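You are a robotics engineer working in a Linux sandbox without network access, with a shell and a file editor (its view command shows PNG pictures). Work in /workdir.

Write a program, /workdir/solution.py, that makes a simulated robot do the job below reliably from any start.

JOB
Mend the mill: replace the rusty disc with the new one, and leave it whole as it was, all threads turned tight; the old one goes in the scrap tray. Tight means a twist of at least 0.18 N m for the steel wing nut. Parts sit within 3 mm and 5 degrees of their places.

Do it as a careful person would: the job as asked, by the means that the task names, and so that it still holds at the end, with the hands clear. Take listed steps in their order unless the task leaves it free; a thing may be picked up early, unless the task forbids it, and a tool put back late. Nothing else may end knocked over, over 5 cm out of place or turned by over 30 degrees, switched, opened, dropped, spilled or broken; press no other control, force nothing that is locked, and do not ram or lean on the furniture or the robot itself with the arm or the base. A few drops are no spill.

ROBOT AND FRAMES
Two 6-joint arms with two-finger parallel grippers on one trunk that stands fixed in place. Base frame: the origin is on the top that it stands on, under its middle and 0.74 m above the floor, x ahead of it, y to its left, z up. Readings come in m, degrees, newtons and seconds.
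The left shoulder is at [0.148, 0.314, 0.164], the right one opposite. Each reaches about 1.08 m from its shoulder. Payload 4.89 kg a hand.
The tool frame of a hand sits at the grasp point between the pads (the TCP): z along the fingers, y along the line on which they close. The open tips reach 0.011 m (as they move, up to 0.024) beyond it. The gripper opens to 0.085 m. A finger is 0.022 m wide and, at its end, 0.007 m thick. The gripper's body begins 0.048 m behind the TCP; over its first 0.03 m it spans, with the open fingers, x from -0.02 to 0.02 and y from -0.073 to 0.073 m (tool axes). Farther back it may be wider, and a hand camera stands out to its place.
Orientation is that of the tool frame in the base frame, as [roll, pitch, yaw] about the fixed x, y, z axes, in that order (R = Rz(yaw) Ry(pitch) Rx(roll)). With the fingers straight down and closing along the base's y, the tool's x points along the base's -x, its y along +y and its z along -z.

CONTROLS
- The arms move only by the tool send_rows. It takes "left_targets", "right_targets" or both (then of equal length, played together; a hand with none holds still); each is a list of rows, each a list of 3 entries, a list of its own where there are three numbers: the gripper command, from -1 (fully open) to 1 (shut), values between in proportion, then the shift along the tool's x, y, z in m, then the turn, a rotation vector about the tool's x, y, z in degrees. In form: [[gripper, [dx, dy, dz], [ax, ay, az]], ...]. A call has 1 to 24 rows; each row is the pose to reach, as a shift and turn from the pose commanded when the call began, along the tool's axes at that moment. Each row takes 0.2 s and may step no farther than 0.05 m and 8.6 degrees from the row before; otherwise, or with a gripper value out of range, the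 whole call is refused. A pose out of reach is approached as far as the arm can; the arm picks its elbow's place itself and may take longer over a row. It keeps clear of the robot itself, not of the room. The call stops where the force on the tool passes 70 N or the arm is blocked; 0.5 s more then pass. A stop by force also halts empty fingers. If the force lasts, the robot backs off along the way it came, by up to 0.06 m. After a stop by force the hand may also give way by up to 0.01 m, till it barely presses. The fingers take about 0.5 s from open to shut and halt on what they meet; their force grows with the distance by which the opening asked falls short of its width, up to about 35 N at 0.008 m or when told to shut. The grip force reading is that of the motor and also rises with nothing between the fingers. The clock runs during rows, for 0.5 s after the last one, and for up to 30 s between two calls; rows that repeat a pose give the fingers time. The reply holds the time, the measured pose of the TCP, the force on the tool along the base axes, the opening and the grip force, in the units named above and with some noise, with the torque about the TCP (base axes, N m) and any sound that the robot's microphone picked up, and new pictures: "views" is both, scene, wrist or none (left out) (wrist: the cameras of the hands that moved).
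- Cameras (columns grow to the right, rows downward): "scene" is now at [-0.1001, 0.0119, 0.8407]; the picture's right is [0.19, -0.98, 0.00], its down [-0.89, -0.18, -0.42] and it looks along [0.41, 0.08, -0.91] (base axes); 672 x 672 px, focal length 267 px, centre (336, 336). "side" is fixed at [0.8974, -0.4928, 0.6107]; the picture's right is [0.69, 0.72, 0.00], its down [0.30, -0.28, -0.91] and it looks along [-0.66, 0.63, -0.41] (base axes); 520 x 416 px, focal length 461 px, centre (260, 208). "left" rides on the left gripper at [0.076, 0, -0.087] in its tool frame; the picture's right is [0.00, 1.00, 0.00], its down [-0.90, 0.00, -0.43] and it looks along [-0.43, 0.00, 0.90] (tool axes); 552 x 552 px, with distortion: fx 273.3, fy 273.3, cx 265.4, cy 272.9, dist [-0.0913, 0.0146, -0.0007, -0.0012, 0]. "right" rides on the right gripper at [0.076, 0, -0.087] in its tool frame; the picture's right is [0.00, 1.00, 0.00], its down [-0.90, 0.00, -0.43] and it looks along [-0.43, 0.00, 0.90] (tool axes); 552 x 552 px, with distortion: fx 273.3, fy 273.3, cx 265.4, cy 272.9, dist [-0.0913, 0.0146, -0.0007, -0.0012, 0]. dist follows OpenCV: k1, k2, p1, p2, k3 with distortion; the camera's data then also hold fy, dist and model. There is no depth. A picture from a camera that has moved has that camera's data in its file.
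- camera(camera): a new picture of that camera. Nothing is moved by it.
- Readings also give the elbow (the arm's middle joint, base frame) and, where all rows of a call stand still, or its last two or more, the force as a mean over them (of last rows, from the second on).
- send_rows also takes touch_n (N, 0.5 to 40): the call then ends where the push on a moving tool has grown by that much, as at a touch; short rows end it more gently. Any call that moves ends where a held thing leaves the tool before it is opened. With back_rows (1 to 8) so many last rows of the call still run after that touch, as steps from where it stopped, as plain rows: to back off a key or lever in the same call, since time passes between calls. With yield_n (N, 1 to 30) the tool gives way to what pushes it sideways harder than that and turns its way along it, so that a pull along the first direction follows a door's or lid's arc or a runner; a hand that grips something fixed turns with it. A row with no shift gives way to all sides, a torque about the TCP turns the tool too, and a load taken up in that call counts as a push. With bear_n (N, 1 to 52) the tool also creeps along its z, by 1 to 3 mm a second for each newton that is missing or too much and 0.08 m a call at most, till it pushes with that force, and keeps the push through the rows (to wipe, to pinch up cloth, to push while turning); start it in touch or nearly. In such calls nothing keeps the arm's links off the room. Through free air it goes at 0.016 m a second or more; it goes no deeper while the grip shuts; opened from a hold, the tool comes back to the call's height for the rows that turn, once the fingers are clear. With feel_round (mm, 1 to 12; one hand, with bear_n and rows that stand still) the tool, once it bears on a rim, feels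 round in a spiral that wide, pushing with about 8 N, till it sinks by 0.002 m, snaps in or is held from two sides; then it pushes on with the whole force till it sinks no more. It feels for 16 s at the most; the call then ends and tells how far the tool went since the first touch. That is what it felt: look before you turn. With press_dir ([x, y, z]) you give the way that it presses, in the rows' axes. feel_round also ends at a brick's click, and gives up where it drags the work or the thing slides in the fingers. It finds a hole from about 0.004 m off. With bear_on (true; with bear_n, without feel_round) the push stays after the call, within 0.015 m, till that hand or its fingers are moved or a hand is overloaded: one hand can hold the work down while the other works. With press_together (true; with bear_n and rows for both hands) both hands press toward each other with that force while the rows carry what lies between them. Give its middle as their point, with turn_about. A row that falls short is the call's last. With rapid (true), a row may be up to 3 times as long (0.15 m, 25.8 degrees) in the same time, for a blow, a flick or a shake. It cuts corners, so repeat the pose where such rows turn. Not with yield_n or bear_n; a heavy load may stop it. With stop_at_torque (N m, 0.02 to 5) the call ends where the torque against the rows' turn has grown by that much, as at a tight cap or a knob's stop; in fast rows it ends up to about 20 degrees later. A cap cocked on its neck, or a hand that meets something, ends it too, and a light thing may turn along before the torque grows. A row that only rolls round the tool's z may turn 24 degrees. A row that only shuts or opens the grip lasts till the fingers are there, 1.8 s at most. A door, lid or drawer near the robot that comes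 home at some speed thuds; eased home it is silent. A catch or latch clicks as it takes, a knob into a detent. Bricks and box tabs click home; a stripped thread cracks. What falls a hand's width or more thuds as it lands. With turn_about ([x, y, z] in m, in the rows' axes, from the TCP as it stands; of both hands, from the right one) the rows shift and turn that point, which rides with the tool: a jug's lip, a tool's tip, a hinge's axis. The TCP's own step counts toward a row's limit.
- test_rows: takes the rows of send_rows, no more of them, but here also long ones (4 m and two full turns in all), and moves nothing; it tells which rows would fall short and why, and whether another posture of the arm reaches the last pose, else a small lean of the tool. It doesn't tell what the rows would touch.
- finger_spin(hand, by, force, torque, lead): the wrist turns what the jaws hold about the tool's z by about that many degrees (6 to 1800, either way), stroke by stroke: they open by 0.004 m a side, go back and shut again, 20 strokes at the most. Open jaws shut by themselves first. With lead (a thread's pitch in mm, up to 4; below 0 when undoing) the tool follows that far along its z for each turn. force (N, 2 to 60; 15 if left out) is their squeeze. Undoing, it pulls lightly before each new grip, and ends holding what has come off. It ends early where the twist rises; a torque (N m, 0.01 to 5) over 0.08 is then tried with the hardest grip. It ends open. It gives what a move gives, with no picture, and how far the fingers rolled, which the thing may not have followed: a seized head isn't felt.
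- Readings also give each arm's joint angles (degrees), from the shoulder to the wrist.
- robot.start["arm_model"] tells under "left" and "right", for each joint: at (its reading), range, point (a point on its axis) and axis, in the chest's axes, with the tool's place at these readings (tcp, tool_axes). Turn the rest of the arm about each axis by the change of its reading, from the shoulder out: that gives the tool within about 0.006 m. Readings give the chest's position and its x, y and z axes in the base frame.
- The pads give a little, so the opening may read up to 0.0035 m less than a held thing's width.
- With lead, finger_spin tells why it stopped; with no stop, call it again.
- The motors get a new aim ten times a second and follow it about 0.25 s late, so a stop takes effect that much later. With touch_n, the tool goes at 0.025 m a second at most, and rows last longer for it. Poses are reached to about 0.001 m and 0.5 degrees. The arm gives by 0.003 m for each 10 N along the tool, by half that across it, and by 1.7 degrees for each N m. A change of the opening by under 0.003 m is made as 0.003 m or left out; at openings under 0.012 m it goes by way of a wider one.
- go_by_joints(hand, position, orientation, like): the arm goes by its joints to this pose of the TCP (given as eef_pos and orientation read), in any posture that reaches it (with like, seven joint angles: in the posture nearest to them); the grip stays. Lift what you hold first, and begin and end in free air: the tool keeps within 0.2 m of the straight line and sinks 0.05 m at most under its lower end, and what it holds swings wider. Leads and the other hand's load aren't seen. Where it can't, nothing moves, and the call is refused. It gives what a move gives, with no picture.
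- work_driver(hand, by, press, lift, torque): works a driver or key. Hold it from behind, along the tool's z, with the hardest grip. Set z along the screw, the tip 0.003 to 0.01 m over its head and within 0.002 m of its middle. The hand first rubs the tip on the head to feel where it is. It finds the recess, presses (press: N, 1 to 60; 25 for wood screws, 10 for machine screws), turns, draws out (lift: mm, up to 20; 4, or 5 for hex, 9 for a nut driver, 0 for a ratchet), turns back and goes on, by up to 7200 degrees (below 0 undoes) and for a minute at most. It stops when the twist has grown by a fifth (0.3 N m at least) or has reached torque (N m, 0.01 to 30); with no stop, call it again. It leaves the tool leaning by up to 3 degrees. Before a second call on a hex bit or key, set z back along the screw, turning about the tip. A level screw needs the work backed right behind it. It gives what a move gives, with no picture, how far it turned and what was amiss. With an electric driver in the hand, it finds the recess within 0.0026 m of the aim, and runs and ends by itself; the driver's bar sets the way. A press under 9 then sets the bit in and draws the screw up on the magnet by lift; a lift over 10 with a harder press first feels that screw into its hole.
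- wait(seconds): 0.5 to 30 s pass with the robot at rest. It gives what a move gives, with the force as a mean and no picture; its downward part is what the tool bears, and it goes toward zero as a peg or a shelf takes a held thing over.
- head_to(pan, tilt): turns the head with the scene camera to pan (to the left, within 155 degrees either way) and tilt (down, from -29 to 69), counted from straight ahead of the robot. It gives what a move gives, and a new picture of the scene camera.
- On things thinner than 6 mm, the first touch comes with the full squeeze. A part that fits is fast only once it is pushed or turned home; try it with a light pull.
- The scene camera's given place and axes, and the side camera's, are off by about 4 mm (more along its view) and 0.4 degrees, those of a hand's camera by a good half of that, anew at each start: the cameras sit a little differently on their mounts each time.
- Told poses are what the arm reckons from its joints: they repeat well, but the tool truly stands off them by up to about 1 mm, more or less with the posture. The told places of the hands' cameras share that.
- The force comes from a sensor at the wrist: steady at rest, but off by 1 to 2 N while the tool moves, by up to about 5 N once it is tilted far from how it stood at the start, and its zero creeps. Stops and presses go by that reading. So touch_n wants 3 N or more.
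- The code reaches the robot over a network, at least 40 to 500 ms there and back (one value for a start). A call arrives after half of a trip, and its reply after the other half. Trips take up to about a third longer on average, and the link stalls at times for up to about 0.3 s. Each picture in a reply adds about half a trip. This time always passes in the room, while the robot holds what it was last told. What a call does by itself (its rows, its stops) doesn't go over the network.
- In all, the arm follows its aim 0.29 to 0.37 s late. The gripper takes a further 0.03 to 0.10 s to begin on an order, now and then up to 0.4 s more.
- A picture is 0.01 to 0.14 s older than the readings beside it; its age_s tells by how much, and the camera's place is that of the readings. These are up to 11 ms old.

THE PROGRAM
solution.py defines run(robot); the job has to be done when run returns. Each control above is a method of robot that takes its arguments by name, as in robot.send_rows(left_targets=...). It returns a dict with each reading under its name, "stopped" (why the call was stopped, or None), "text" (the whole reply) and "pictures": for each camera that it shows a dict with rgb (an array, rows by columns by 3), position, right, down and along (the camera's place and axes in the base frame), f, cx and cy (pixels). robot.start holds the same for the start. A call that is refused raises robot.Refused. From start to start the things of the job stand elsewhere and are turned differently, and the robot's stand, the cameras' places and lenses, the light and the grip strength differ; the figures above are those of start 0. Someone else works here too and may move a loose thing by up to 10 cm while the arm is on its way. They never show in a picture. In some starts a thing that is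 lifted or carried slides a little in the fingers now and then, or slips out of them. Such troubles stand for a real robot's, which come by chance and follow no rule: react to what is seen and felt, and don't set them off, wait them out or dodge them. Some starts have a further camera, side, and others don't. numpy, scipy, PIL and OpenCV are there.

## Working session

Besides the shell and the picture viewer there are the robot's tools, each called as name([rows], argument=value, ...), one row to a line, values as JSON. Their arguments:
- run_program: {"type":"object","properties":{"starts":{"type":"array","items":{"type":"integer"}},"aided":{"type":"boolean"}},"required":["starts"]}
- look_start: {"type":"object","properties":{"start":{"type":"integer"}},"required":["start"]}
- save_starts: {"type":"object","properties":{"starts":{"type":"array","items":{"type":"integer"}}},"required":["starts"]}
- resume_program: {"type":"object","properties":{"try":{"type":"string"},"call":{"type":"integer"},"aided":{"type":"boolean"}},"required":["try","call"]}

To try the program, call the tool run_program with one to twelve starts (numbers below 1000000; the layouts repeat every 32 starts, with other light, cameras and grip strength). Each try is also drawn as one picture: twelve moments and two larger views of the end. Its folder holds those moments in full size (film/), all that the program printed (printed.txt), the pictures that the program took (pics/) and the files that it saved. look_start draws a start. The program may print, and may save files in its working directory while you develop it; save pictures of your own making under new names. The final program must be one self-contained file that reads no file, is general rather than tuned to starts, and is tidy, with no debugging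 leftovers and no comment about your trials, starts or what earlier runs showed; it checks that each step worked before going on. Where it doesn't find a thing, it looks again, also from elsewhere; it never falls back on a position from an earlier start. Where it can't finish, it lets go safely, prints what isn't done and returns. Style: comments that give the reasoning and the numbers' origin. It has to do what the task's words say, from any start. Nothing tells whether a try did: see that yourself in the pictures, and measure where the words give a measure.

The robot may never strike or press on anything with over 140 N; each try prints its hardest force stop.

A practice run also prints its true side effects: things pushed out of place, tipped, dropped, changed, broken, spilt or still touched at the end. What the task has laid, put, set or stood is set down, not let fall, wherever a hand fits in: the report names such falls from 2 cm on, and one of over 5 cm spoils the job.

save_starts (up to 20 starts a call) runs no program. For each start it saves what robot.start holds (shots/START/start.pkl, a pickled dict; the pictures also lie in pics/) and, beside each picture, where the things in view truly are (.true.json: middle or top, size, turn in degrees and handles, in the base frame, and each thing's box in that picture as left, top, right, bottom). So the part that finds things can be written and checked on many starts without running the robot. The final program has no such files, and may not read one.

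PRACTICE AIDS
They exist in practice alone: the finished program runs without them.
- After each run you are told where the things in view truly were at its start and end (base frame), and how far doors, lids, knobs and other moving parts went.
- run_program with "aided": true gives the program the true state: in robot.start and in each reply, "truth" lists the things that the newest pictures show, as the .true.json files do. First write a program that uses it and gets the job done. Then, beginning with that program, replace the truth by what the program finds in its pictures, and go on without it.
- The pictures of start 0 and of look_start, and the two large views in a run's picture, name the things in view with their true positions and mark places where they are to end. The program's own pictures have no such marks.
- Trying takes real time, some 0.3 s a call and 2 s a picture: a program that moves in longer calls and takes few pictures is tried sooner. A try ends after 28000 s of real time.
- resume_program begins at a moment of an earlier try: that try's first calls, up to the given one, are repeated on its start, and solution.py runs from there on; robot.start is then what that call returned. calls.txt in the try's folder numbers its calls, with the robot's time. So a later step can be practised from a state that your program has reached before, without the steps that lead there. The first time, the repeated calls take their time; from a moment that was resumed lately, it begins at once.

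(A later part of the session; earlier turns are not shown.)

```bash
cd /workdir && cat src/2_arm.py
```

```text
# ---------------------------------------------------------------- the robot's shape

FULL_WIDTH = 0.085
# The hand camera in the tool frame (data sheet): x is the picture's right, z the view.
CAMERA = aimed((0.076, 0, -0.087), (-0.43, 0, 0.903), Y)
# The controller refuses poses that bring the arm near the rest of the robot or near its own
# limbs; by the post it treats the gripper like a rod 0.1 m thick (all probed with test_rows).
BODY_GAP, OWN_GAP = 0.005, 0.025
GUARD = np.array([(0, 0, z, 0.049) for z in (-0.06, -0.085, -0.11)])


def tip_reach(width):
    """How far the finger tips stand beyond the TCP: they swing on a parallelogram."""
    return np.interp(width, (0, 0.026, 0.043, 0.064, 0.085), (0.0242, 0.0242, 0.0223, 0.0181, 0.0111))


def gripper_balls(width):
    """Balls (x, y, z, radius in the tool frame) that fill the fingers, links, palm, plug and camera.

    The outline is that of the data sheet, refined with side views of one hand from the other.
    """
    half, tip = width / 2 / MM, tip_reach(width) / MM
    joint, knee = np.array([half + 19, tip - 52]), np.array([53 + half * 0.24, -62 - half * 0.4])
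    balls = [(0, 0, -68, 20), (0, 0, -95, 24), (0, 0, -122, 38), (0, 0, -145, 38), (58, 0, -113, 14), (-36, 0, -99, 16)]
    for side in (-1, 1):
        balls += [(83, side * 6, -101, 19), (0, side * 26, -80, 20), *((-46, side * 8, z, 10) for z in (-93, -112))]
        for x in (-1, 1):
            balls += [(x * 7, side * (half + 3.5), tip - 4, 4.5)]
            balls += [(x * 4.5, side * (half + 6.5), tip - back, 7) for back in (13, 24, 35)]
            balls += [(x * 8, side * y, z, 12) for y, z in (joint, (joint + knee) / 2, knee, (50, -88))]
    return np.array(balls) * MM


def post_solids():
    """The camera post, which is part of the robot: foot, plate, leaning pole and head."""
    return [cylinder((0, 0, 0), (0, 0, 0.08), 0.05),
            box(pose(), (-0.115, -0.026, 0.08), (0.075, 0.026, 0.10)),
            capsule((0, 0, 0.10), (-0.16, 0, 0.772), 0.015),
            capsule((-0.15, 0, 0.84), (-0.12, 0, 0.84), 0.12)]


def beads(a, b, radius):
    """A row of balls that stands in for a capsule."""
    return np.linspace([*a, radius], [*b, radius], int(2 + 2 * norm(np.subtract(b, a)) / radius))


def post_balls():
    """The post as it hides things from a camera."""
    return np.vstack([beads((0, 0, 0.01), (0, 0, 0.05), 0.055), beads((0, 0, 0.10), (-0.16, 0, 0.772), 0.021),
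                      *(beads((-0.11, y, 0.09), (0.064, y, 0.09), 0.016) for y in (-0.015, 0.015))])


class Arm:
    """Kinematics of one arm, for many postures at once.

    Both are the same six-joint arm with three parallel axes, the left one mirrored. Only
    the posture of the start is used (arm ahead, elbow up, wrist not flipped), so that every
    way can be sent as plain rows.
    """

    def __init__(self, start, name):
        model = start["arm_model"][name]
        real = [0, 1, 3, 4, 5, 6]                      # the third entry is no joint
        at = np.array(model["point"])[real] + start["chest position"]
        across = np.array(model["axis"][1])
        self.mirror = np.array([1.0, -np.sign(at[0, 1]), 1.0])
        self.shoulder = at[0]
        self.upper, self.fore = (norm(v - across * (v @ across)) for v in (at[2] - at[1], at[3] - at[2]))
        self.aside = abs((at[4] - at[0]) @ across)
        self.wrist = norm(at[5] - at[4]) / np.sqrt(2)  # the last point lies as far along the tool
        self.tool = norm(np.add(model["tcp"], start["chest position"]) - at[5]) + self.wrist
        self.limits = np.array(model["range"])[real] + [2, -2]
        self.limits[4] = 14, 166                       # away from the wrist's dead points
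        self.limits[2] = 15, 157.5                     # the elbow neither stretched nor folded shut

    def chain(self, joints):
        """Elbow, the three wrist points, the parallel axes' direction and the tool's pose."""
        q = np.radians(np.atleast_2d(joints)).T[..., None]
        ahead, across = np.cos(q[0]) * X + np.sin(q[0]) * Y, np.cos(q[0]) * Y - np.sin(q[0]) * X

        def leaning(angle):
            return np.sin(angle) * ahead + np.cos(angle) * Z
        link = leaning(q[1] + q[2] - q[3] + np.pi / 2)
        z = np.cos(q[4]) * across + np.sin(q[4]) * leaning(q[1] + q[2] - q[3] + np.pi)
        x = -np.cos(q[5]) * link - np.sin(q[5]) * np.cross(z, link)
        elbow = self.upper * leaning(q[1])
        first = elbow + self.fore * leaning(q[1] + q[2])
        second = first + self.aside * across
        third = second + self.wrist * link
        points = [self.shoulder + p * self.mirror for p in (elbow, first, second, third, third + self.tool * z)]
        x, z = x * self.mirror, z * self.mirror
        tool = np.tile(np.eye(4), (len(x), 1, 1))
        tool[:, :3] = np.stack([x, np.cross(z, x), z, points[4]], -1)
        return points[:4], across * self.mirror, tool

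    def tools(self, joints):
        return self.chain(joints)[2]

    def solve(self, poses):
        """Joint angles for tool poses; NaN where there are none within the limits."""
        poses = np.asarray(poses).reshape(-1, 4, 4)
        x, z = poses[:, :3, 0] * self.mirror, poses[:, :3, 2] * self.mirror
        third = (poses[:, :3, 3] - self.shoulder) * self.mirror - self.tool * z
        with np.errstate(invalid="ignore", divide="ignore"):
            q0 = np.arctan2(third[:, 1], third[:, 0]) - np.arcsin(self.aside / norm(third[:, :2]))
            ahead = np.column_stack([np.cos(q0), np.sin(q0), 0 * q0])
            across = np.cross(Z, ahead)
            link = unit(np.cross(z, across))
            second = third - self.wrist * link
            out, up = (second * ahead).sum(1), second[:, 2]
            q2 = np.arccos((out ** 2 + up ** 2 - self.upper ** 2 - self.fore ** 2) / (2 * self.upper * self.fore))
            q1 = np.arctan2(out, up) - np.arctan2(self.fore * np.sin(q2), self.upper + self.fore * np.cos(q2))
            q3 = q1 + q2 + np.pi / 2 - np.arctan2((link * ahead).sum(1), link[:, 2])
            q4 = np.arccos((z * across).sum(1))
            q5 = np.arctan2(-(x * np.cross(z, link)).sum(1), -(x * link).sum(1))
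            middle = self.limits.mean(1)
            joints = (np.degrees(np.column_stack([q0, q1, q2, q3, q4, q5])) - middle + 180) % 360 - 180 + middle
            joints[~((joints >= self.limits[:, 0]) & (joints <= self.limits[:, 1])).all(1)] = np.nan
        return joints

    def limbs(self, joints):
        """Capsules (end, end, radius) round the arm's housings and tubes, shoulder first."""
        (elbow, first, second, third), across, tool = self.chain(joints)
        link, z = unit(third - second), tool[:, :3, 2]
        return [(self.shoulder + 0.04 * across, self.shoulder + 0.155 * across, 0.063),
                (self.shoulder + 0.138 * across, elbow + 0.138 * across, 0.052),
                (elbow + 0.01 * across, elbow + 0.155 * across, 0.063),
                (elbow + 0.007 * across, first + 0.007 * across, 0.042),
                (first - 0.015 * across, second, 0.042),
                (second - 0.02 * link, third, 0.042),
                (third - 0.02 * z, third + 0.085 * z, 0.041)], tool

    def foot(self):
        return capsule(self.shoulder * (1, 1, 0), self.shoulder + 0.01 * Z, 0.07)

    def solids(self, joints, width):
        """The whole arm as an obstacle for the other one."""
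        limbs, tool = self.limbs(joints)
        hand = [(carry(tool[0], (0, -0.045, -0.07)), carry(tool[0], (0, 0.045, -0.07)), 0.04),
                (carry(tool[0], (0, 0, -0.13)), carry(tool[0], (0.083, 0, -0.101)), 0.035),
                (carry(tool[0], (0, -width / 2, 0)), carry(tool[0], (0, width / 2, 0)), 0.03)]
        return [self.foot()] + [capsule(a[0], b[0], r) for a, b, r in limbs] + [capsule(*c) for c in hand]

    def balls(self, joints, width):
        """The whole arm as it hides things from a camera; that camera's own case is left out."""
        limbs, tool = self.limbs(joints)
        hand = gripper_balls(width)
        hand = hand[hand[:, 0] < 0.05]
        return np.vstack([beads(self.shoulder * (1, 1, 0), self.shoulder + 0.04 * Z, 0.08),
                          *(beads(a[0], b[0], radius + 0.006) for a, b, radius in limbs),
                          np.column_stack([carry(tool[0], hand[:, :3]), hand[:, 3] + 0.002])])

    def room(self, joints, balls, body, things):
        """The least gap round the arm in each posture; -1 for postures that don't exist.

        balls ride on the tool, body holds the solids of the rest of the robot and things
        those of the room.
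        """
        joints = np.atleast_2d(joints)
        gap, real = np.full(len(joints), -1.0), ~np.isnan(joints[:, 0])
        if not real.any():
            return gap
        limbs, tool = self.limbs(joints[real])
        points, radii = [], []
        for (a, b, radius), count in zip(limbs, (3, 11, 4, 11, 5, 5, 5)):
            points.append(a[:, None] + (b - a)[:, None] * np.linspace(0, 1, count)[:, None])
            radii += [radius] * count
        balls = np.vstack([GUARD, balls])
        points.append(np.einsum("nij,kj->nki", tool[:, :3, :3], balls[:, :3]) + tool[:, None, :3, 3])
        hand = len(radii)
        wrist, guard = hand - 15, slice(hand, hand + len(GUARD))
        points, radii = np.concatenate(points, 1), np.r_[radii, balls[:, 3]]
        to_body, to_things = radii.copy(), radii.copy()
        to_body[:guard.stop] += BODY_GAP
        to_things[guard] = 0
        to_things[wrist - 11:wrist] += 0.02            # the forearm's housings bulge beyond its tube
        gaps = [(solid(points) - to_body).min(1) for solid in body]
        gaps += [(solid(points) - to_things).min(1) for solid in things]
        # Against its own limbs: wrist and hand can meet foot and upper arm, the hand the forearm too.
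        # The controller wants 5 mm more at the foot, but lets the finger tips come right up to it.
        to_foot = self.foot()(points[:, wrist:]) - to_things[wrist:] - 0.005
        gaps.append(to_foot.min(1))
        own = [to_foot[:, np.r_[np.full(hand - wrist, True), balls[:, 2] < 0]].min(1)]
        for (a, b, radius), begin in zip(limbs, (wrist, wrist, hand, hand)):
            off, way = points[:, begin:] - a[:, None], (b - a)[:, None]
            part = np.clip((off * way).sum(2) / (way * way).sum(2), 0, 1)
            own.append((norm(off - part[..., None] * way) - to_things[begin:]).min(1) - radius)
        gaps.append(3 * (np.min(own, 0) - OWN_GAP))    # OWN_GAP is a berth already: little more is wanted
        gap[real] = np.min(gaps, 0)
        return gap


# How far (m) the hand can move for a degree of each joint, roughly: for spacing the checks.
SWEEP = np.radians([0.6, 0.7, 0.55, 0.3, 0.26, 0.1])


def between(a, b, step=0.012):
    """Postures from a (left out) to b."""
    count = int(max(1, np.ceil(norm((b - a) * SWEEP) / step)))
    return a + (b - a) * (np.arange(1, count + 1) / count)[:, None]


def through(corners):
    return np.vstack([corners[:1]] + [between(a, b) for a, b in zip(corners, corners[1:])])


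def grow_trees(start, goal, blocked, limits, random):
    """Some free way: two trees of straight joint moves are grown towards each other."""
    def grow(tree, towards):
        index = int(np.argmin(norm((np.array([joints for joints, _ in tree]) - towards) * SWEEP)))
        way = between(tree[index][0], towards)
        bad = blocked(way)
        reach = int(np.argmax(bad)) - 2 if bad.any() else len(way)
        if reach > 0:
            tree.append((way[reach - 1], index))
        return reach > 0, not bad.any()

    def branch(tree):
        way, index = [], len(tree) - 1
        while index is not None:
            joints, index = tree[index]
            way.append(joints)
        return way

    trees = [(start, None)], [(goal, None)]
    for count in range(300):
        one, other = trees[count % 2], trees[1 - count % 2]
        sample = start + (goal - start) * random.random() + random.normal(size=6) * (10 + count / 6)
        if grow(one, np.clip(sample, *limits.T))[0] and grow(other, one[-1][0])[1]:
            return through(branch(trees[0])[::-1] + branch(trees[1])[1:])
    return None


def plan(arm, start, goal, room, seed=0, toll=None):
    """A list of postures from start to goal that keeps clear, or None.

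    First tried are ways that rise at both ends and pass the pole on the arm's own side, then a
    search; at last the corners are cut. With a toll (a weight for each place of the TCP) the way
    is also bent towards where that is low. A wide berth is preferred, but near the ends no more
    is asked than the ends themselves have.
    """
    ends = np.array([start, goal])
    at_ends, random = room(ends) - 0.002, np.random.default_rng(seed)

    def blocked(way):
        near = at_ends + 0.15 * np.maximum(norm((way[:, None] - ends) * SWEEP) - 0.04, 0)
        return room(way) < np.minimum(berth, near.min(1))

    def length(way, weighted=bool(toll)):
        steps = norm(np.diff(way, axis=0) * SWEEP)
        if weighted:
            places = arm.tools(way)[:, :3, 3]
            steps = (steps / 2 + norm(np.diff(places, axis=0))) * toll((places[1:] + places[:-1]) / 2)
        return steps.sum()

    def leave(tool, height, aside, level):
        """Postures that take the tool up, round the front of the pole to the arm's side, and down to a level."""
        side, poses = np.sign(arm.shoulder[1]), [shift(z=max(height - tool[2, 3], 0.01)) @ tool]
        if aside and side * tool[1, 3] < 0.05:
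            poses.append(shift(x=max(0.1 - tool[0, 3], 0)) @ poses[-1])
            poses.append(shift(y=side * 0.08 - tool[1, 3]) @ poses[-1])
        if aside and side * tool[1, 3] < aside:
            poses.append(shift(y=side * aside - poses[-1][1, 3]) @ poses[-1])
        if level:
            poses.append(shift(z=level - poses[-1][2, 3]) @ poses[-1])
        return [joints for joints in arm.solve(poses) if not np.isnan(joints[0])]

    def improved(way, rounds, bend):
        for _ in range(rounds):
            i, j = np.sort(random.choice(len(way), 2, replace=False))
            corners = way[[i, j]]
            if bend and random.random() < 0.8:
                middle, size = arm.tools((way[(i + j) // 2] + corners.mean(0)) / 2)[0], length(corners, False)
                push, spin = random.normal(size=(2, 3))
                middle = arm.solve(pose((push - Z) * 0.12 * size) @ middle @ turn(spin, 30 * size))[0]
                corners = corners if np.isnan(middle[0]) else np.insert(corners, 1, middle, 0)
            cut = through(corners)
            if length(cut) < 0.98 * length(way[i:j + 1]) and not blocked(cut).any():
                way = np.vstack([way[:i], cut, way[j + 1:]])
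        return way

    hows = list(product((0.12, 0.2, 0.28, 0.36, 0.45), (0, 0.14, 0.24), (0, 0.06, 0.09) if toll else [0]))
    ups, downs = ([leave(tool, *how) for how in hows] for tool in arm.tools(ends))
    pairs = list(zip(ups, downs))
    if toll:
        pairs += [*product(ups, [downs[0], []]), *product([ups[0], []], downs)]
    plain = [through(ends)] + [through([start, *up, *down[::-1], goal]) for up, down in pairs]
    if toll:
        plain.sort(key=lambda way: length(way[::4]))
    # Berths to try, each by a plain way or by search; a seed other than 0 asks for a new way, so for search.
    found, berths = [], (0.018, 0.011) if toll else (0.03, 0.018)
    for count, (berth, search) in enumerate([*product(berths, [seed]), (0.018, True), (0.008, seed), (0.008, True)]):
        if count > bool(toll) and any(length(way, False) < 1.6 * length(ends, False) + 0.6 for way, _ in found):
            break
        if search:
            way = grow_trees(start, goal, blocked, arm.limits, random)
        else:
            way = next((way for way in plain if not any(blocked(way[::step]).any() for step in (6, 1))), None)
        if way is not None:
            found.append((improved(way, 60 * (length(way, False) > 1.01 * length(ends, False)), False), berth))
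    if not found:
        return None
    way, berth = min(found, key=lambda entry: length(entry[0]) * (1 - 10 * entry[1]))
    return improved(way, 400, True) if toll else way
```

```bash
cd /workdir && cat src/4_see.py
```

```text
# ---------------------------------------------------------------- fitting shapes to pictures
# Steel mirrors the bench and the light varies, so things are known by their edges: a shape is a
# set of convex pieces, and its outlines are moved until they lie on edges in the pictures.

SURE = 0.3                    # a value of match (see there) that chance doesn't give


def lathe(*profile, at=np.eye(4)):
    """Corners (mm) of a turned piece, from pairs of place along z and radius."""
    angles = np.arange(28) * 2 * np.pi / 28
    return carry(at, [(r * np.cos(a), r * np.sin(a), z) for z, r in profile for a in angles])


def block(xs, ys, zs):
    return np.array(list(product(xs, ys, zs)), float)


class Shape:
    def __init__(self, *pieces):
        self.planes, ends, normals = [], [], []
        for corners in pieces:
            hull = ConvexHull(np.asarray(corners) * MM)
            self.planes.append(np.unique(hull.equations.round(7), axis=0))
            for face, neighbours in enumerate(hull.neighbors):
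                for corner, other in enumerate(neighbours):
                    pair = hull.equations[[face, other], :3]
                    if other > face and pair[0] @ pair[1] < 0.99999:
                        ends.append(hull.points[np.delete(hull.simplices[face], corner)])
                        normals.append(pair)
        self.ends, self.normals = np.array(ends), np.array(normals)
        self.sharp = (self.normals[:, 0] * self.normals[:, 1]).sum(1) < 0.5
        corners = self.ends.reshape(-1, 3)
        self.middle = (corners.min(0) + corners.max(0)) / 2
        self.size = norm(corners - self.middle).max()

    def hides(self, points, eye, margin=-0.2 * MM):
        """Whether the shape, grown by the margin, lies between the eye and each of the points."""
        hidden = np.zeros(len(points), bool)
        near = np.flatnonzero(sight_gaps(points, eye, self.middle[None])[:, 0] < self.size + margin)
        for planes in self.planes:
            here, there = (p @ planes[:, :3].T + planes[:, 3] - margin for p in (points[near], eye))
            with np.errstate(divide="ignore", invalid="ignore"):
                cut = here / (here - there)
            enter = np.where(here > 0, np.where(there > 0, 2, cut), 0).max(1)
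            hidden[near] |= enter < np.where((here <= 0) & (there > 0), cut, 1).min(1)
        return hidden

    def outline(self, eye, spacing):
        """Evenly spaced points on the silhouettes and sharp edges seen from the eye, and their directions."""
        facing = np.einsum("ek,efk->ef", eye - self.ends[:, 0], self.normals) > 0
        ends = self.ends[(facing[:, 0] != facing[:, 1]) | (self.sharp & facing.any(1))]
        ways = ends[:, 1] - ends[:, 0]
        reach = np.cumsum(norm(ways))
        marks = np.arange(spacing / 2, reach[-1], spacing)
        edge = np.searchsorted(reach, marks)
        points = ends[edge, 1] - unit(ways[edge]) * (reach[edge] - marks)[:, None]
        shown = ~self.hides(points, eye)
        return points[shown], unit(ways[edge])[shown]


def sight_gaps(points, eye, places):
    """How near the lines of sight from the eye to the points come to each of some places."""
    length, ways = norm(points - eye)[:, None], unit(points - eye)
    along = ways @ (places - eye).T
    nearest = np.clip(along, 0, length)
    return np.sqrt(np.maximum(norm(places - eye) ** 2 - 2 * nearest * along + nearest ** 2, 0))


def sample(image, pixels):
    """The image between its pixels, for any array of (column, row)."""
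    flat = np.asarray(pixels, np.float32).reshape(-1, 2) - 0.5
    padded = np.resize(flat, (len(flat) // 1024 + 1, 1024, 2))
    values = cv2.remap(image, padded, None, cv2.INTER_LINEAR, borderMode=cv2.BORDER_REPLICATE)
    return values.reshape(-1, *image.shape[2:])[:len(flat)].reshape(np.shape(pixels)[:-1] + image.shape[2:])


class View:
    """A picture of a hand's camera, and what stood in the way when it was taken."""

    FAINT = 0.035                                      # a slope of log colour per pixel that is barely an edge

    def __init__(self, hand, picture, robot, shapes):
        self.hand, self.robot, self.shapes = hand, robot, shapes
        self.told = pose(picture["position"], np.column_stack([picture[k] for k in ("right", "down", "along")]))
        self.focal = np.array([picture["f"], picture.get("fy", picture["f"])])
        self.centre, self.lens = np.array([picture["cx"], picture["cy"]]), picture.get("dist", np.zeros(5))
        self.size = np.array(picture["rgb"].shape[1::-1])
        # In logarithms a shadow only adds a constant, and halving the grey part favours changes of colour.
        self.logs = np.log(cv2.GaussianBlur(picture["rgb"].astype(np.float32), (0, 0), 0.9) + 15)
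        down, right = np.gradient(self.logs - self.logs.mean(2, keepdims=True) / 2, axis=(0, 1))
        xx, yy, xy = ((a * b).sum(2) for a, b in ((right, right), (down, down), (right, down)))
        self.slopes = np.dstack([xx + yy, xx - yy, 2 * xy])
        # Edge directions with their angles doubled, so that dark on light counts like light on dark.
        self.grain = self.slopes / (self.slopes[..., :1] + self.FAINT ** 2)

    @property
    def camera(self):
        return self.told @ self.hand.mount_error

    def project(self, points, camera=None):
        local = carry(inverse(self.camera if camera is None else camera), points)
        x, y = np.moveaxis(np.clip(local[..., :2] / np.maximum(local[..., 2:], 1e-4), -1.6, 1.6), -1, 0)
        (k1, k2, p1, p2, k3), r = self.lens, x * x + y * y
        grow = 1 + r * (k1 + r * (k2 + r * k3))
        return self.centre + self.focal * np.stack([x * grow + 2 * p1 * x * y + p2 * (r + 2 * x * x),
                                                    y * grow + 2 * p2 * x * y + p1 * (r + 2 * y * y)], -1)

    def shows(self, points, without=(), margin=1.5 * MM):
        """Whether points are in the picture, and behind neither the robot nor a known thing."""
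        eye, pixels = self.camera[:3, 3], self.project(points)
        shown = ((pixels > 5) & (pixels < self.size - 5)).all(1)
        shown[shown] = (sight_gaps(points[shown], eye, self.robot[:, :3]) > self.robot[:, 3] + margin).all(1)
        for name, (shape, frame) in self.shapes.items():
            if name not in without:
                shown[shown] = ~shape.hides(carry(inverse(frame), points[shown]), carry(inverse(frame), eye), margin)
        return shown

    def outline(self, shape, frame, without=(), spacing=3):
        """A shape's outline points here (its own frame; so many pixels apart), the directions
        across them in the picture, and the share of the outline that these points are."""
        eye = carry(inverse(frame), self.camera[:3, 3])
        points, ways = shape.outline(eye, spacing * norm(eye - shape.middle) / self.focal[0])
        along = unit(self.project(carry(frame, points + MM * ways)) - self.project(carry(frame, points)))
        shown = self.shows(carry(frame, points), without)
        return points[shown], along[shown, ::-1] * (1, -1), shown.mean()


def doubled(across):
    return np.stack([across[..., 0] ** 2 - across[..., 1] ** 2, 2 * across[..., 0] * across[..., 1]], -1)


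def match(views, shape, frame, without=(), moves=np.zeros((1, 3))):
    """How well the outlines lie on edges, 1 at best and about 0 by chance, for each of some
    small moves of the shape. What is hidden counts a little against it."""
    total, weight = np.zeros(len(moves)), 1e-9
    for view in views:
        points, across, share = view.outline(shape, frame, without)
        if len(points):
            middle = carry(frame, points.mean(0))
            pixels = view.project(carry(frame, points)) + (view.project(middle + moves) - view.project(middle))[:, None]
            total += share * (sample(view.grain, pixels)[..., 1:] * doubled(across)).sum(2).mean(1)
        weight += share
    return total / max(weight, 0.6)


def proof(views, shape, frame, without=()):
    """Like match, but in each view the weakest side or direction of the outline counts.

    A small shape can lie along any long edge by chance, but not all round.
    """
    bins, worst = np.array([turn(Z, angle)[:2, 0] for angle in range(0, 360, 60)]).T, []
    for view in views:
        points, across, _ = view.outline(shape, frame, without)
        pixels = view.project(carry(frame, np.vstack([shape.middle, points])))
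        agree = (sample(view.grain, pixels)[1:, 1:] * doubled(across)).sum(1)
        weights = np.hstack([np.maximum(unit(pixels[1:] - pixels[0]) @ bins, 0), (1 + doubled(across) @ bins) / 2]) ** 2
        worst.append((agree @ weights / (weights.sum(0) + 1)).min())
    return np.mean(worst)


def setting(views, shape, frame, without=()):
    """How plain the ground round a shape is (0 to 1), and by how much the shape is greyer than it."""
    middle, grid = carry(frame, shape.middle), block(*[np.linspace(-1, 1, 25)] * 2, [0])
    ground = (*middle[:2], carry(frame, shape.ends)[..., 2].min()) + grid[norm(grid) < 1] * (shape.size + 0.013)
    plain, round_it, on_it = [], [], []
    for view in views:
        behind = shape.hides(carry(inverse(frame), ground), carry(inverse(frame), view.camera[:3, 3]), 4 * MM)
        pixels = view.project(ground[view.shows(ground, without, 0.012) & ~behind])     # clear of others' shadows
        inside = carry(frame, 0.8 * view.outline(shape, frame, without, 1.5)[0] + 0.2 * shape.middle)
        if len(pixels) and len(inside):
            plain += list(sample(view.grain, pixels)[:, 0] < 0.5)
            round_it += list(sample(view.logs, pixels) @ (1, 0, -1))
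            on_it += list(sample(view.logs, view.project(inside)) @ (1, 0, -1))
    return (np.mean(plain), np.median(round_it) - np.percentile(on_it, 30)) if plain else (0, 0)


def search(views, shape, frames, reach, step, without=()):
    """Pairs of match and frame, the best first: each frame at its best move along the bench."""
    moves = block(*[np.arange(-reach, reach + step / 2, step)] * 2, [0])
    scores = [match(views, shape, frame, without, moves) for frame in frames]
    found = [(score.max(), pose(moves[score.argmax()]) @ frame) for score, frame in zip(scores, frames)]
    return sorted(found, key=lambda entry: -entry[0])


def nudge(values):
    """A small change of pose: three shifts in mm and three turns in degrees."""
    return pose(np.multiply(values[:3], MM), Rotation.from_rotvec(np.radians(values[3:])).as_matrix())


def nudged(frame, values):
    """A frame shifted along the base's axes and turned about them where it is."""
    return pose(frame[:3, 3]) @ nudge(values) @ pose(axes=frame[:3, :3])


# Which values of a nudge a fit may change: 0 to 5 move the shape, 6 to 11 the camera on the hand.
ON_BENCH, LEANING = [0, 1, 5], [0, 1, 2, 3, 4, 5]
WITH_MOUNT = ON_BENCH + [6, 7, 8, 9, 10, 11]


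def fit(views, shape, frame, without=(), free=ON_BENCH, reaches=(6, 4, 3, 2, 2)):
    """Move a shape onto the edges of some views, looking so many pixels to either side.

    The camera's seat is held near its told place, which the data sheet has within 3 mm and 0.25 degrees.
    """
    hand, spread = views[0].hand, np.eye(12)[free]
    stiffness, moved = spread @ np.repeat([1e-3, 1e-3, 3.0 ** -2, 0.25 ** -2], 3), np.zeros(len(free))
    for reach in reaches:
        steps, slopes, misses, weights = np.arange(-reach - 0.5, reach + 0.6, 0.25), [], [], []
        for view in views:
            points, across, _ = view.outline(shape, frame, without)
            if not len(points):
                continue

            def place(values):
                return view.project(carry(nudged(frame, values[:6]), points), view.camera @ nudge(values[6:]))
            pixels = place(np.zeros(12))
            seen = sample(view.slopes, pixels[:, None] + steps[:, None] * across[:, None])
            square = np.maximum((seen[..., 1:] * doubled(across)[:, None]).sum(2), 0)
            peaks = (square[:, 1:-1] > square[:, :-2]) & (square[:, 1:-1] >= square[:, 2:])
            worth = peaks * (square / (square + (2 * View.FAINT) ** 2) * np.exp(-0.7 * (steps / reach) ** 2))[:, 1:-1]
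            # The peak's middle is the mean of the pixel round it, weighted by the strength.
            near = square * (np.abs(steps - steps[1 + worth.argmax(1), None]) < 1.1) + 1e-12
            misses.append(near @ steps / near.sum(1))
            weights.append(worth.max(1))
            slopes.append(np.column_stack([((place(0.1 * one) - pixels) * across).sum(1) / 0.1 for one in spread]))
        if not misses:
            break
        slopes, misses, weights, change = np.vstack(slopes), np.hstack(misses), np.hstack(weights), 0 * moved
        for _ in range(5):
            # Neighbouring points err together, by about a pixel: ten of them count as one.
            trust = 0.1 * weights / (1 + ((misses - slopes @ change) / (0.35 * reach)) ** 2)
            normal = slopes.T * trust @ slopes + np.diag(stiffness)
            change = np.linalg.solve(normal, slopes.T * trust @ misses - stiffness * moved)
        values, moved = change @ spread, moved + change
        frame, hand.mount_error = nudged(frame, values[:6]), hand.mount_error @ nudge(values[6:])
    return frame


def best_fit(views, shape, frames, reach, step, without=()):
    """Match and frame of the best of some frames on the bench, after search and fit."""
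    fitted = [fit(views, shape, frame, without) for _, frame in search(views, shape, frames, reach, step, without)[:3]]
    return max(((match(views, shape, frame, without)[0], frame) for frame in fitted), key=lambda entry: entry[0])
```

```bash
cd /workdir && cat src/6_eyes.py
```

```text
# ---------------------------------------------------------------- looking
# Only the hands' cameras are used: the others may be blocked, and can't come near enough.

CELL = 0.005                  # the bench is mapped in squares of this size
TALL = 0.28                   # the leaflet is the tallest thing on it, with 0.265


def disk(size):
    return cv2.getStructuringElement(cv2.MORPH_ELLIPSE, (2 * round(size / CELL / 2) + 1,) * 2)


class Eyes:
    def __init__(self, link):
        self.link = link
        self.hand = self.mill = self.bench = None
        self.views = []                                # those of the survey

    def shoot(self, hand):
        picture = self.link.call("camera", camera=hand.name)["pictures"][hand.name]
        robot = np.vstack([post_balls(), *(h.arm.balls(h.joints, h.width) for h in self.link.hands.values())])
        return View(hand, picture, robot, self.link.shapes)

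    def glance(self, hand, point):
        """Look towards a point from high up, in a room not known yet: the shoulder doesn't turn."""
        now = hand.joints
        postures = np.array(list(product([now[0]], [np.clip(now[1], -8, 4)], range(45, 96, 10), range(0, 181, 15),
                                         range(30, 151, 15), range(-165, 166, 15))), float)
        cameras = hand.arm.tools(postures) @ CAMERA
        place, sight = cameras[:, :3, 3], (cameras @ turn(X, 11))[:, :3, 2]
        cost = (2 * norm(unit(point - place) - sight) + 2 * abs(place[:, 2] - 0.62)
                + norm((place - point)[:, :2]) + 0.2 * norm((postures - now) * SWEEP))
        room = hand.room()
        for goal in postures[np.argsort(cost)[:300]]:
            if (room(between(now, goal, 0.03)) > min(0.03, room(now)[0] - 0.003)).all():
                with suppress(NoRoom):
                    hand.travel(hand.arm.tools(goal)[0])
                    break
        self.views.append(self.shoot(hand))

    def look(self, point, distance, others=(), without=()):
        """A view of a point, with a clear line of sight and unlike some other views.

        The point is put 10 degrees above the picture's middle, as the fingers fill the bottom.
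        """
        hand = self.hand
        cameras = np.array([pose(point) @ turn(Z, side) @ turn(Y, 180 + slant) @ turn(Z, roll)
                            for slant, side in [(0, 0), *product((20, 38, 55), range(0, 360, 45))]
                            for roll in range(0, 360, 30)]) @ shift(z=-distance) @ turn(X, -10)
        cameras = cameras[(cameras @ inverse(CAMERA))[:, 2, 3] > 0.08]     # above parts not found yet
        tools, parts = cameras @ inverse(CAMERA), np.linspace(0.15, 1, 18)
        sights = point + (cameras[:, None, :3, 3] - point) * parts[:, None]
        solids = post_solids() + hand.other.solids + self.link.solids(without=("room", *without))
        clear = (np.min([solid(sights) for solid in solids], 0) / (parts * distance)).min(1)
        # The costs are in metres of room given up: for a narrow line of sight, a slant, and a long way there.
        cost = (0.1 * np.maximum(0.2 - clear, 0) + 0.006 * (1 + cameras[:, 2, 2])
                + 0.004 * np.nan_to_num(norm((hand.arm.solve(tools) - hand.joints) * SWEEP))
                + 0.002 * self.link.random.random(len(tools)))
        for view in others:
            cost += 0.01 * np.maximum(1 - norm(twist(inverse(view.told) @ cameras)) / 120, 0)
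            cost += 0.01 * np.maximum(1 - norm(cameras[:, :3, 2] - view.told[:3, 2]) / 0.6, 0)
        tool, _ = hand.best(list(zip(tools, cost)), lambda tool, _: [tool], lambda _, cost: cost, "look",
                            width=max(hand.width, hand.opening), enough=0.03, least=0.012)
        hand.travel(tool)
        return self.shoot(hand)

    def look_round(self, point, distance, count, without=()):
        """So many views of a point, or fewer where the hand can't get to them."""
        views = []
        for _ in range(count):
            with suppress(NoRoom):
                views.append(self.look(point, distance, views, without))
        return views

    # ---- the first survey

    def from_shoulders(self, points):
        return np.min([norm((points - hand.arm.shoulder)[..., :2]) for hand in self.link.hands.values()], 0)

    def survey(self):
        """Find the mill and map its bench; choose the working hand and park the other one."""
        link = self.link
        # Until it has been seen, all that is low counts as taken, but for the shoulders' own room.
        link.things["clutter"] = [lambda points: np.maximum(points[..., 2] - 0.3, 0.32 - self.from_shoulders(points))]
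        for ahead, aside in ((0.12, 0.08), (0.25, 0.25), (0.1, -0.2), (0.45, 0)):
            for hand in link.hands.values():
                self.glance(hand, np.array([ahead, np.sign(hand.arm.shoulder[1]) * aside, 0]))
            quality, mill = self.spot_mill()
            if quality > SURE:
                break
        else:
            raise Trouble("the mill wasn't found")
        self.set_mill(mill, aimed(carry(mill, (-SHAFT_HEIGHT, 0, MILL_INSET)), Z, mill[:3, 2]))

        # The arm on the emptier half of the bench does the work.
        crowd = self.map_bench()
        side = 1 if crowd[:, :crowd.shape[1] // 2].sum() > crowd[:, crowd.shape[1] // 2:].sum() else -1
        self.hand = max(link.hands.values(), key=lambda hand: side * hand.arm.shoulder @ self.bench[:3, 1])
        link.things["room"] = bench_solids(self.bench, side)
        self.park(self.hand.other)

        self.views.append(self.look(carry(self.bench, (-0.15, side * 0.17, 0)), 0.45))
        close = self.look_round(carry(mill, (0, 0, -0.03)), 0.22, 4, without=("mill", "yoke", "rusty disc"))
        if len(close) < 3:
            raise NoRoom("the mill can't be seen from near")
        self.views += close
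        mill = self.measure_mill(close)
        self.set_mill(mill, aimed(carry(mill, (-SHAFT_HEIGHT, 0, MILL_INSET)), Z, mill[:3, 2]))
        moves = np.arange(-0.06, 0.06, MM)[:, None] * mill[:3, 2]
        self.bench = pose(moves[match(self.views[-5:], BENCH, self.bench, moves=moves).argmax()]) @ self.bench
        link.things["room"] = bench_solids(self.bench, side)
        link.over_bench = box(self.bench, (-BENCH_DEPTH, -BENCH_HALF, -1), (0, BENCH_HALF, 2))
        self.map_bench()

    def spot_mill(self):
        """Match and pose of the mill in far views: first its hopper's rim, then the way it faces.

        An upper arm's collar, 0.14 m from its shoulder, is a ring of the same size at the same height.
        """
        tiles = block(np.arange(-0.4, 0.7, 0.08), np.arange(-0.6, 0.61, 0.08), [SHAFT_HEIGHT + HOPPER_TOP * MM])
        rims = [rim for _, rim in search(self.views, HOPPER_RIM, [pose(tile) for tile in tiles], 0.04, 0.004)
                if self.from_shoulders(rim[:3, 3]) > 0.22]
        whole = list(self.link.shapes)
        return max((best_fit(self.views, WHOLE_MILL, [mill_pose(*rim[:2, 3], heading) @ shift(z=HOPPER_BACK * MM)
                                                      for heading in range(0, 360, 4)], 0.008, 0.002, whole)
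                    for rim in rims[:3]), key=lambda entry: entry[0])

    def measure_mill(self, views):
        """The mill's pose to a millimetre, and with it the way the camera really sits on the hand.

        A camera that is 5 mm off lets outlines catch on the wrong edges, hence the several starts.
        """
        hand, own, tries = views[0].hand, list(self.link.shapes), []
        for offset in (0 * Z, *np.eye(3), *-np.eye(3)):
            mill, hand.mount_error = self.mill, pose(0.005 * offset)
            for reaches in ((12, 10, 8, 6, 4, 3), (8, 6, 4, 3, 2), (4, 3, 2, 2, 2)):
                turned = [mill @ turn(X, yaw) for yaw in range(-8, 9, 2)]
                _, mill = search(views, WHOLE_MILL, turned, 0.016, 0.002, own)[0]
                mill = fit(views, WHOLE_MILL, mill, own, WITH_MOUNT, reaches)
            tries.append((match(views, WHOLE_MILL, mill, own)[0], mill, hand.mount_error))
            if tries[-1][0] > 0.56:
                break
        quality, mill, hand.mount_error = max(tries, key=lambda entry: entry[0])
        if quality < 0.4:
            raise Trouble("the mill wasn't made out from near")
        return mill

    def set_mill(self, mill, bench):
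        self.mill, self.bench = mill, bench
        self.link.record("mill", BARE_MILL, mill, mill_solids(mill))
        self.link.record("yoke", YOKE, mill, yoke_solids(mill, 0))
        self.link.things["studs"] = stud_solids(mill)
        DISC.record(self.link, "rusty disc", mill @ shift(z=DISC_HOME))

    def cells(self):
        xs, ys = np.arange(CELL / 2 - BENCH_DEPTH, 0, CELL), np.arange(CELL / 2 - BENCH_HALF, BENCH_HALF, CELL)
        return carry(self.bench, block(xs, ys, [0])).reshape(len(xs), len(ys), 3)

    def map_bench(self):
        """Take what is wider than a loose part and wasn't seen to be bare for a tall obstacle.

        Bench and tray have far more red than blue, even in shadow; paper and steel have under
        half of that. Returns where something other than the yellow bench was seen.
        """
        cells = self.cells()
        seen, low, bare = np.zeros((3, *cells.shape[:2]), bool)
        for view in self.views:
            shown = view.shows(cells.reshape(-1, 3), margin=0.008).reshape(seen.shape)
            if shown.mean() > 0.05:
                logs = sample(view.logs, view.project(cells))
                tints = logs[..., :2] - logs[..., 2:]
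                warm = tints > (0.62, 0.45) * np.percentile(tints[shown], 70, axis=0)
                seen, low, bare = seen | shown, low | shown & warm[..., 0], bare | shown & warm[..., 1]
        # What mill, post and shoulders hide is their own room.
        under_mill = capsule(*carry(self.mill, [(-SHAFT_HEIGHT, 0, z) for z in (-0.3, 0.03)]), 0.1)
        unknown = (under_mill(cells) > 0) & (norm(cells) > 0.12) & (self.from_shoulders(cells) > 0.3)
        taken = ~low & (seen | unknown) & (self.from_shoulders(cells) > 0.16)
        # Closing fills in where the bench shows through the open ends of the leaflet's tent.
        taken = cv2.morphologyEx(np.uint8(taken), cv2.MORPH_OPEN, disk(0.11), borderValue=0)
        taken = cv2.morphologyEx(taken, cv2.MORPH_CLOSE, disk(0.12))
        apart = np.float32(ndimage.distance_transform_edt(1 - taken) * CELL - 0.025 if taken.any() else taken + 1)
        back, corner = inverse(self.bench), np.array([-BENCH_HALF, -BENCH_DEPTH])

        def clutter(points):
            flat = carry(back, points)[..., 1::-1] - corner
            inside = np.clip(flat, 0, (2 * BENCH_HALF, BENCH_DEPTH))
            return outside(sample(apart, inside / CELL) + norm(flat - inside), points[..., 2] - TALL)
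        self.link.things["clutter"] = [clutter]
        return seen & ~bare

    def park(self, hand):
        """Stand an arm upright, its shoulder's housing turned to the front edge."""
        towards = self.bench[:3, 0]
        postures = [([swing, lean, 30, 120, 125, 90],) for swing in range(-90, 166, 15) for lean in (0, -15)]
        posture, = hand.best(postures, hand.arm.tools,
                             lambda joints: 1e-5 * abs(joints[1]) - 0.01 * hand.arm.chain(joints)[1][0] @ towards,
                             f"park the {hand.name} arm", width=hand.width)
        hand.travel(hand.arm.tools(posture)[0])

    # ---- loose things

    def in_tray(self, point):
        return ("tray" in self.link.shapes
                and (abs(carry(inverse(self.link.frame("tray")), point)[:2]) < TRAY_SIZE / 2).all())

    def floor(self, kind, point):
        """The height at which a thing rests there: on the bench, in the tray or, for a nut, on a disc."""
        discs = [frame for shape, frame in self.link.shapes.values()
                 if kind is NUT and shape is DISC.shape and upright(frame) and norm((frame[:3, 3] - point)[:2]) < 0.036]
        return discs[0][2, 3] + DISC_THICK if discs else TRAY_FLOOR * (kind is not TRAY and self.in_tray(point))

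    def credit(self, views, name, kind, frame):
        """The proof of a thing, less what speaks against it.

        Bolts, prints and the tray's corners can look like a nut, but round a real one over nine
        tenths of the ground are plain, and it is clearly greyer than that ground.
        """
        middle = carry(frame, kind.shape.middle)
        if kind is not TRAY and self.link.elbow_room(middle, [name, "clutter"], [middle[2]]) < 0:
            return 0
        if kind is not NUT and red(views, frame) == (name == "new disc"):
            return 0
        plain, greyer = setting(views, kind.shape, frame, [name])
        ground = 0.4 * (plain - 0.93) + 0.7 * min(greyer - 0.3, 0) if kind is NUT else 0.8 * (plain - 0.85)
        return proof(views, kind.shape, frame, [name]) + ground

    def resting(self, views, name, kind, point, reach):
        """Credit and frame of a thing that rests within reach of a point, or leans on another there."""
        ground = pose((*point[:2], self.floor(kind, point)))
        _, frame = best_fit(views, kind.shape, [ground @ rest for rest in kind.rests], reach, reach / 12, [name])
        credit = self.credit(views, name, kind, frame)
        if len(views) > 1 and credit < kind.proven:
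            frame = fit(views, kind.shape, frame, [name], LEANING, (8, 6, 4, 3, 2, 2))
            credit = self.credit(views, name, kind, frame) - 0.05       # with more freedom, more fits by chance
        return credit, frame

    def spot(self, view, name, kind):
        """The best guess at a thing in one view: tried where the bench shows edges that nothing known explains."""
        cells, size = self.cells()[1:-1, 1:-1] + 0.01 * Z, round(2 * kind.radius / CELL)
        shown = view.shows(cells.reshape(-1, 3), [name], margin=0.004).reshape(cells.shape[:2])
        edges = cv2.blur(np.float32(view.grain[..., 0] > 0.7), (3, 3))
        busy = sample(edges, view.project(cells)) * shown * (self.link.things["clutter"][0](cells) > -0.015)
        busy = ndimage.gaussian_filter(busy, size / 3, mode="constant")
        peaks = (busy == ndimage.maximum_filter(busy, size)) & (busy > 0.02)
        guesses = [self.resting([view], name, kind, point, 0.008 + kind.radius / 2)
                   for point in cells[peaks][np.argsort(-busy[peaks])[:8]]]
        return max(guesses, key=lambda entry: entry[0], default=(0, None))

    def tour(self, near):
        """Views of the bench, at first round a point and then farther afield, each place twice."""
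        places = carry(self.bench, block((-0.13, -0.38), (-0.32, -0.11, 0.11, 0.32), [0]))
        places = places[np.argsort(norm(places - near))]
        seen = [[] for _ in range(len(places) + 1)]
        for index in (0, 0, 0, *range(1, len(seen)), 0, *range(1, len(seen))):
            with suppress(NoRoom):
                seen[index].append(self.look([near, *places][index], 0.38 if index else 0.3, seen[index]))
                yield seen[index][-1]

    def find(self, name, kind):
        """Find a loose thing on the bench, put it on record and give its frame.

        It is looked for where it is on record, or else in the survey's views, and then on a tour.
        """
        distance, near, views = 0.18 + kind.radius, carry(self.mill, (-SHAFT_HEIGHT, 0, 0)), self.views
        if name in self.link.shapes:
            frame = self.link.frame(name)
            near = carry(frame, kind.shape.middle) * (1, 1, 0)
            views = self.look_round(near, distance, 1, [name])
            seen = fit(views, kind.shape, frame, [name]) if views else frame
            # A part that hasn't moved is known better from where the fingers left it.
            if (views and not mounted(frame) and self.credit(views, name, kind, seen) > kind.proven
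                    and norm(seen[:3, 3] - frame[:3, 3]) < 2 * MM
                    and (kind is DISC or norm(twist(inverse(frame) @ seen)) < 8)):
                return frame
        for view in chain(views, self.tour(near)):
            quality, frame = self.spot(view, name, kind)
            if quality > 0.1:
                point = carry(frame, kind.shape.middle)
                close = self.look_round(point, distance, 2, [name])
                quality, frame = self.resting(close or [view], name, kind, point, 0.008 + kind.radius / 4)
                if quality > kind.proven:
                    kind.record(self.link, name, frame)
                    return frame
        raise Trouble(f"the {name} can't be found")

    def on_axis(self, name, kind, home, farthest):
        """How far out from home a part sits on its stud or shaft, and by what angle it is turned.

        None if it isn't on record there, or isn't seen there.
        """
        if name not in self.link.shapes or not mounted(self.link.frame(name)):
            return None
        outs, angles, views = np.arange(-2 * MM, farthest, MM / 2), range(0, kind.period, 10), []
        for count in range(1, 5):
            views.append(self.look(carry(home, kind.shape.middle), 0.16 + kind.radius, views, [name]))
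            scores = np.array([match(views, kind.shape, home @ turn(Z, angle), [name], outs[:, None] * home[:3, 2])
                               for angle in angles])
            if count > 1 and scores.max() > SURE:
                angle, out = np.unravel_index(scores.argmax(), scores.shape)
                return max(outs[out], 0), angles[angle]
        return None


def mounted(frame):
    """Whether a part's frame is up on the mill rather than on the bench."""
    return frame[2, 3] > SHAFT_HEIGHT / 2


def red(views, frame):
    """Whether a disc, or the tray's floor, is red rather than grey or yellow like the bench."""
    points = carry(frame, np.array(ring(28, 9, 0, 16) + ring(10, 42, 0, 16))[:, :3] * MM)
    logs = np.vstack([sample(view.logs, view.project(points)) for view in views])
    return np.median(logs[:, 0] - logs[:, 1]) > 0.36        # rust gives about 0.5, steel 0.1
```

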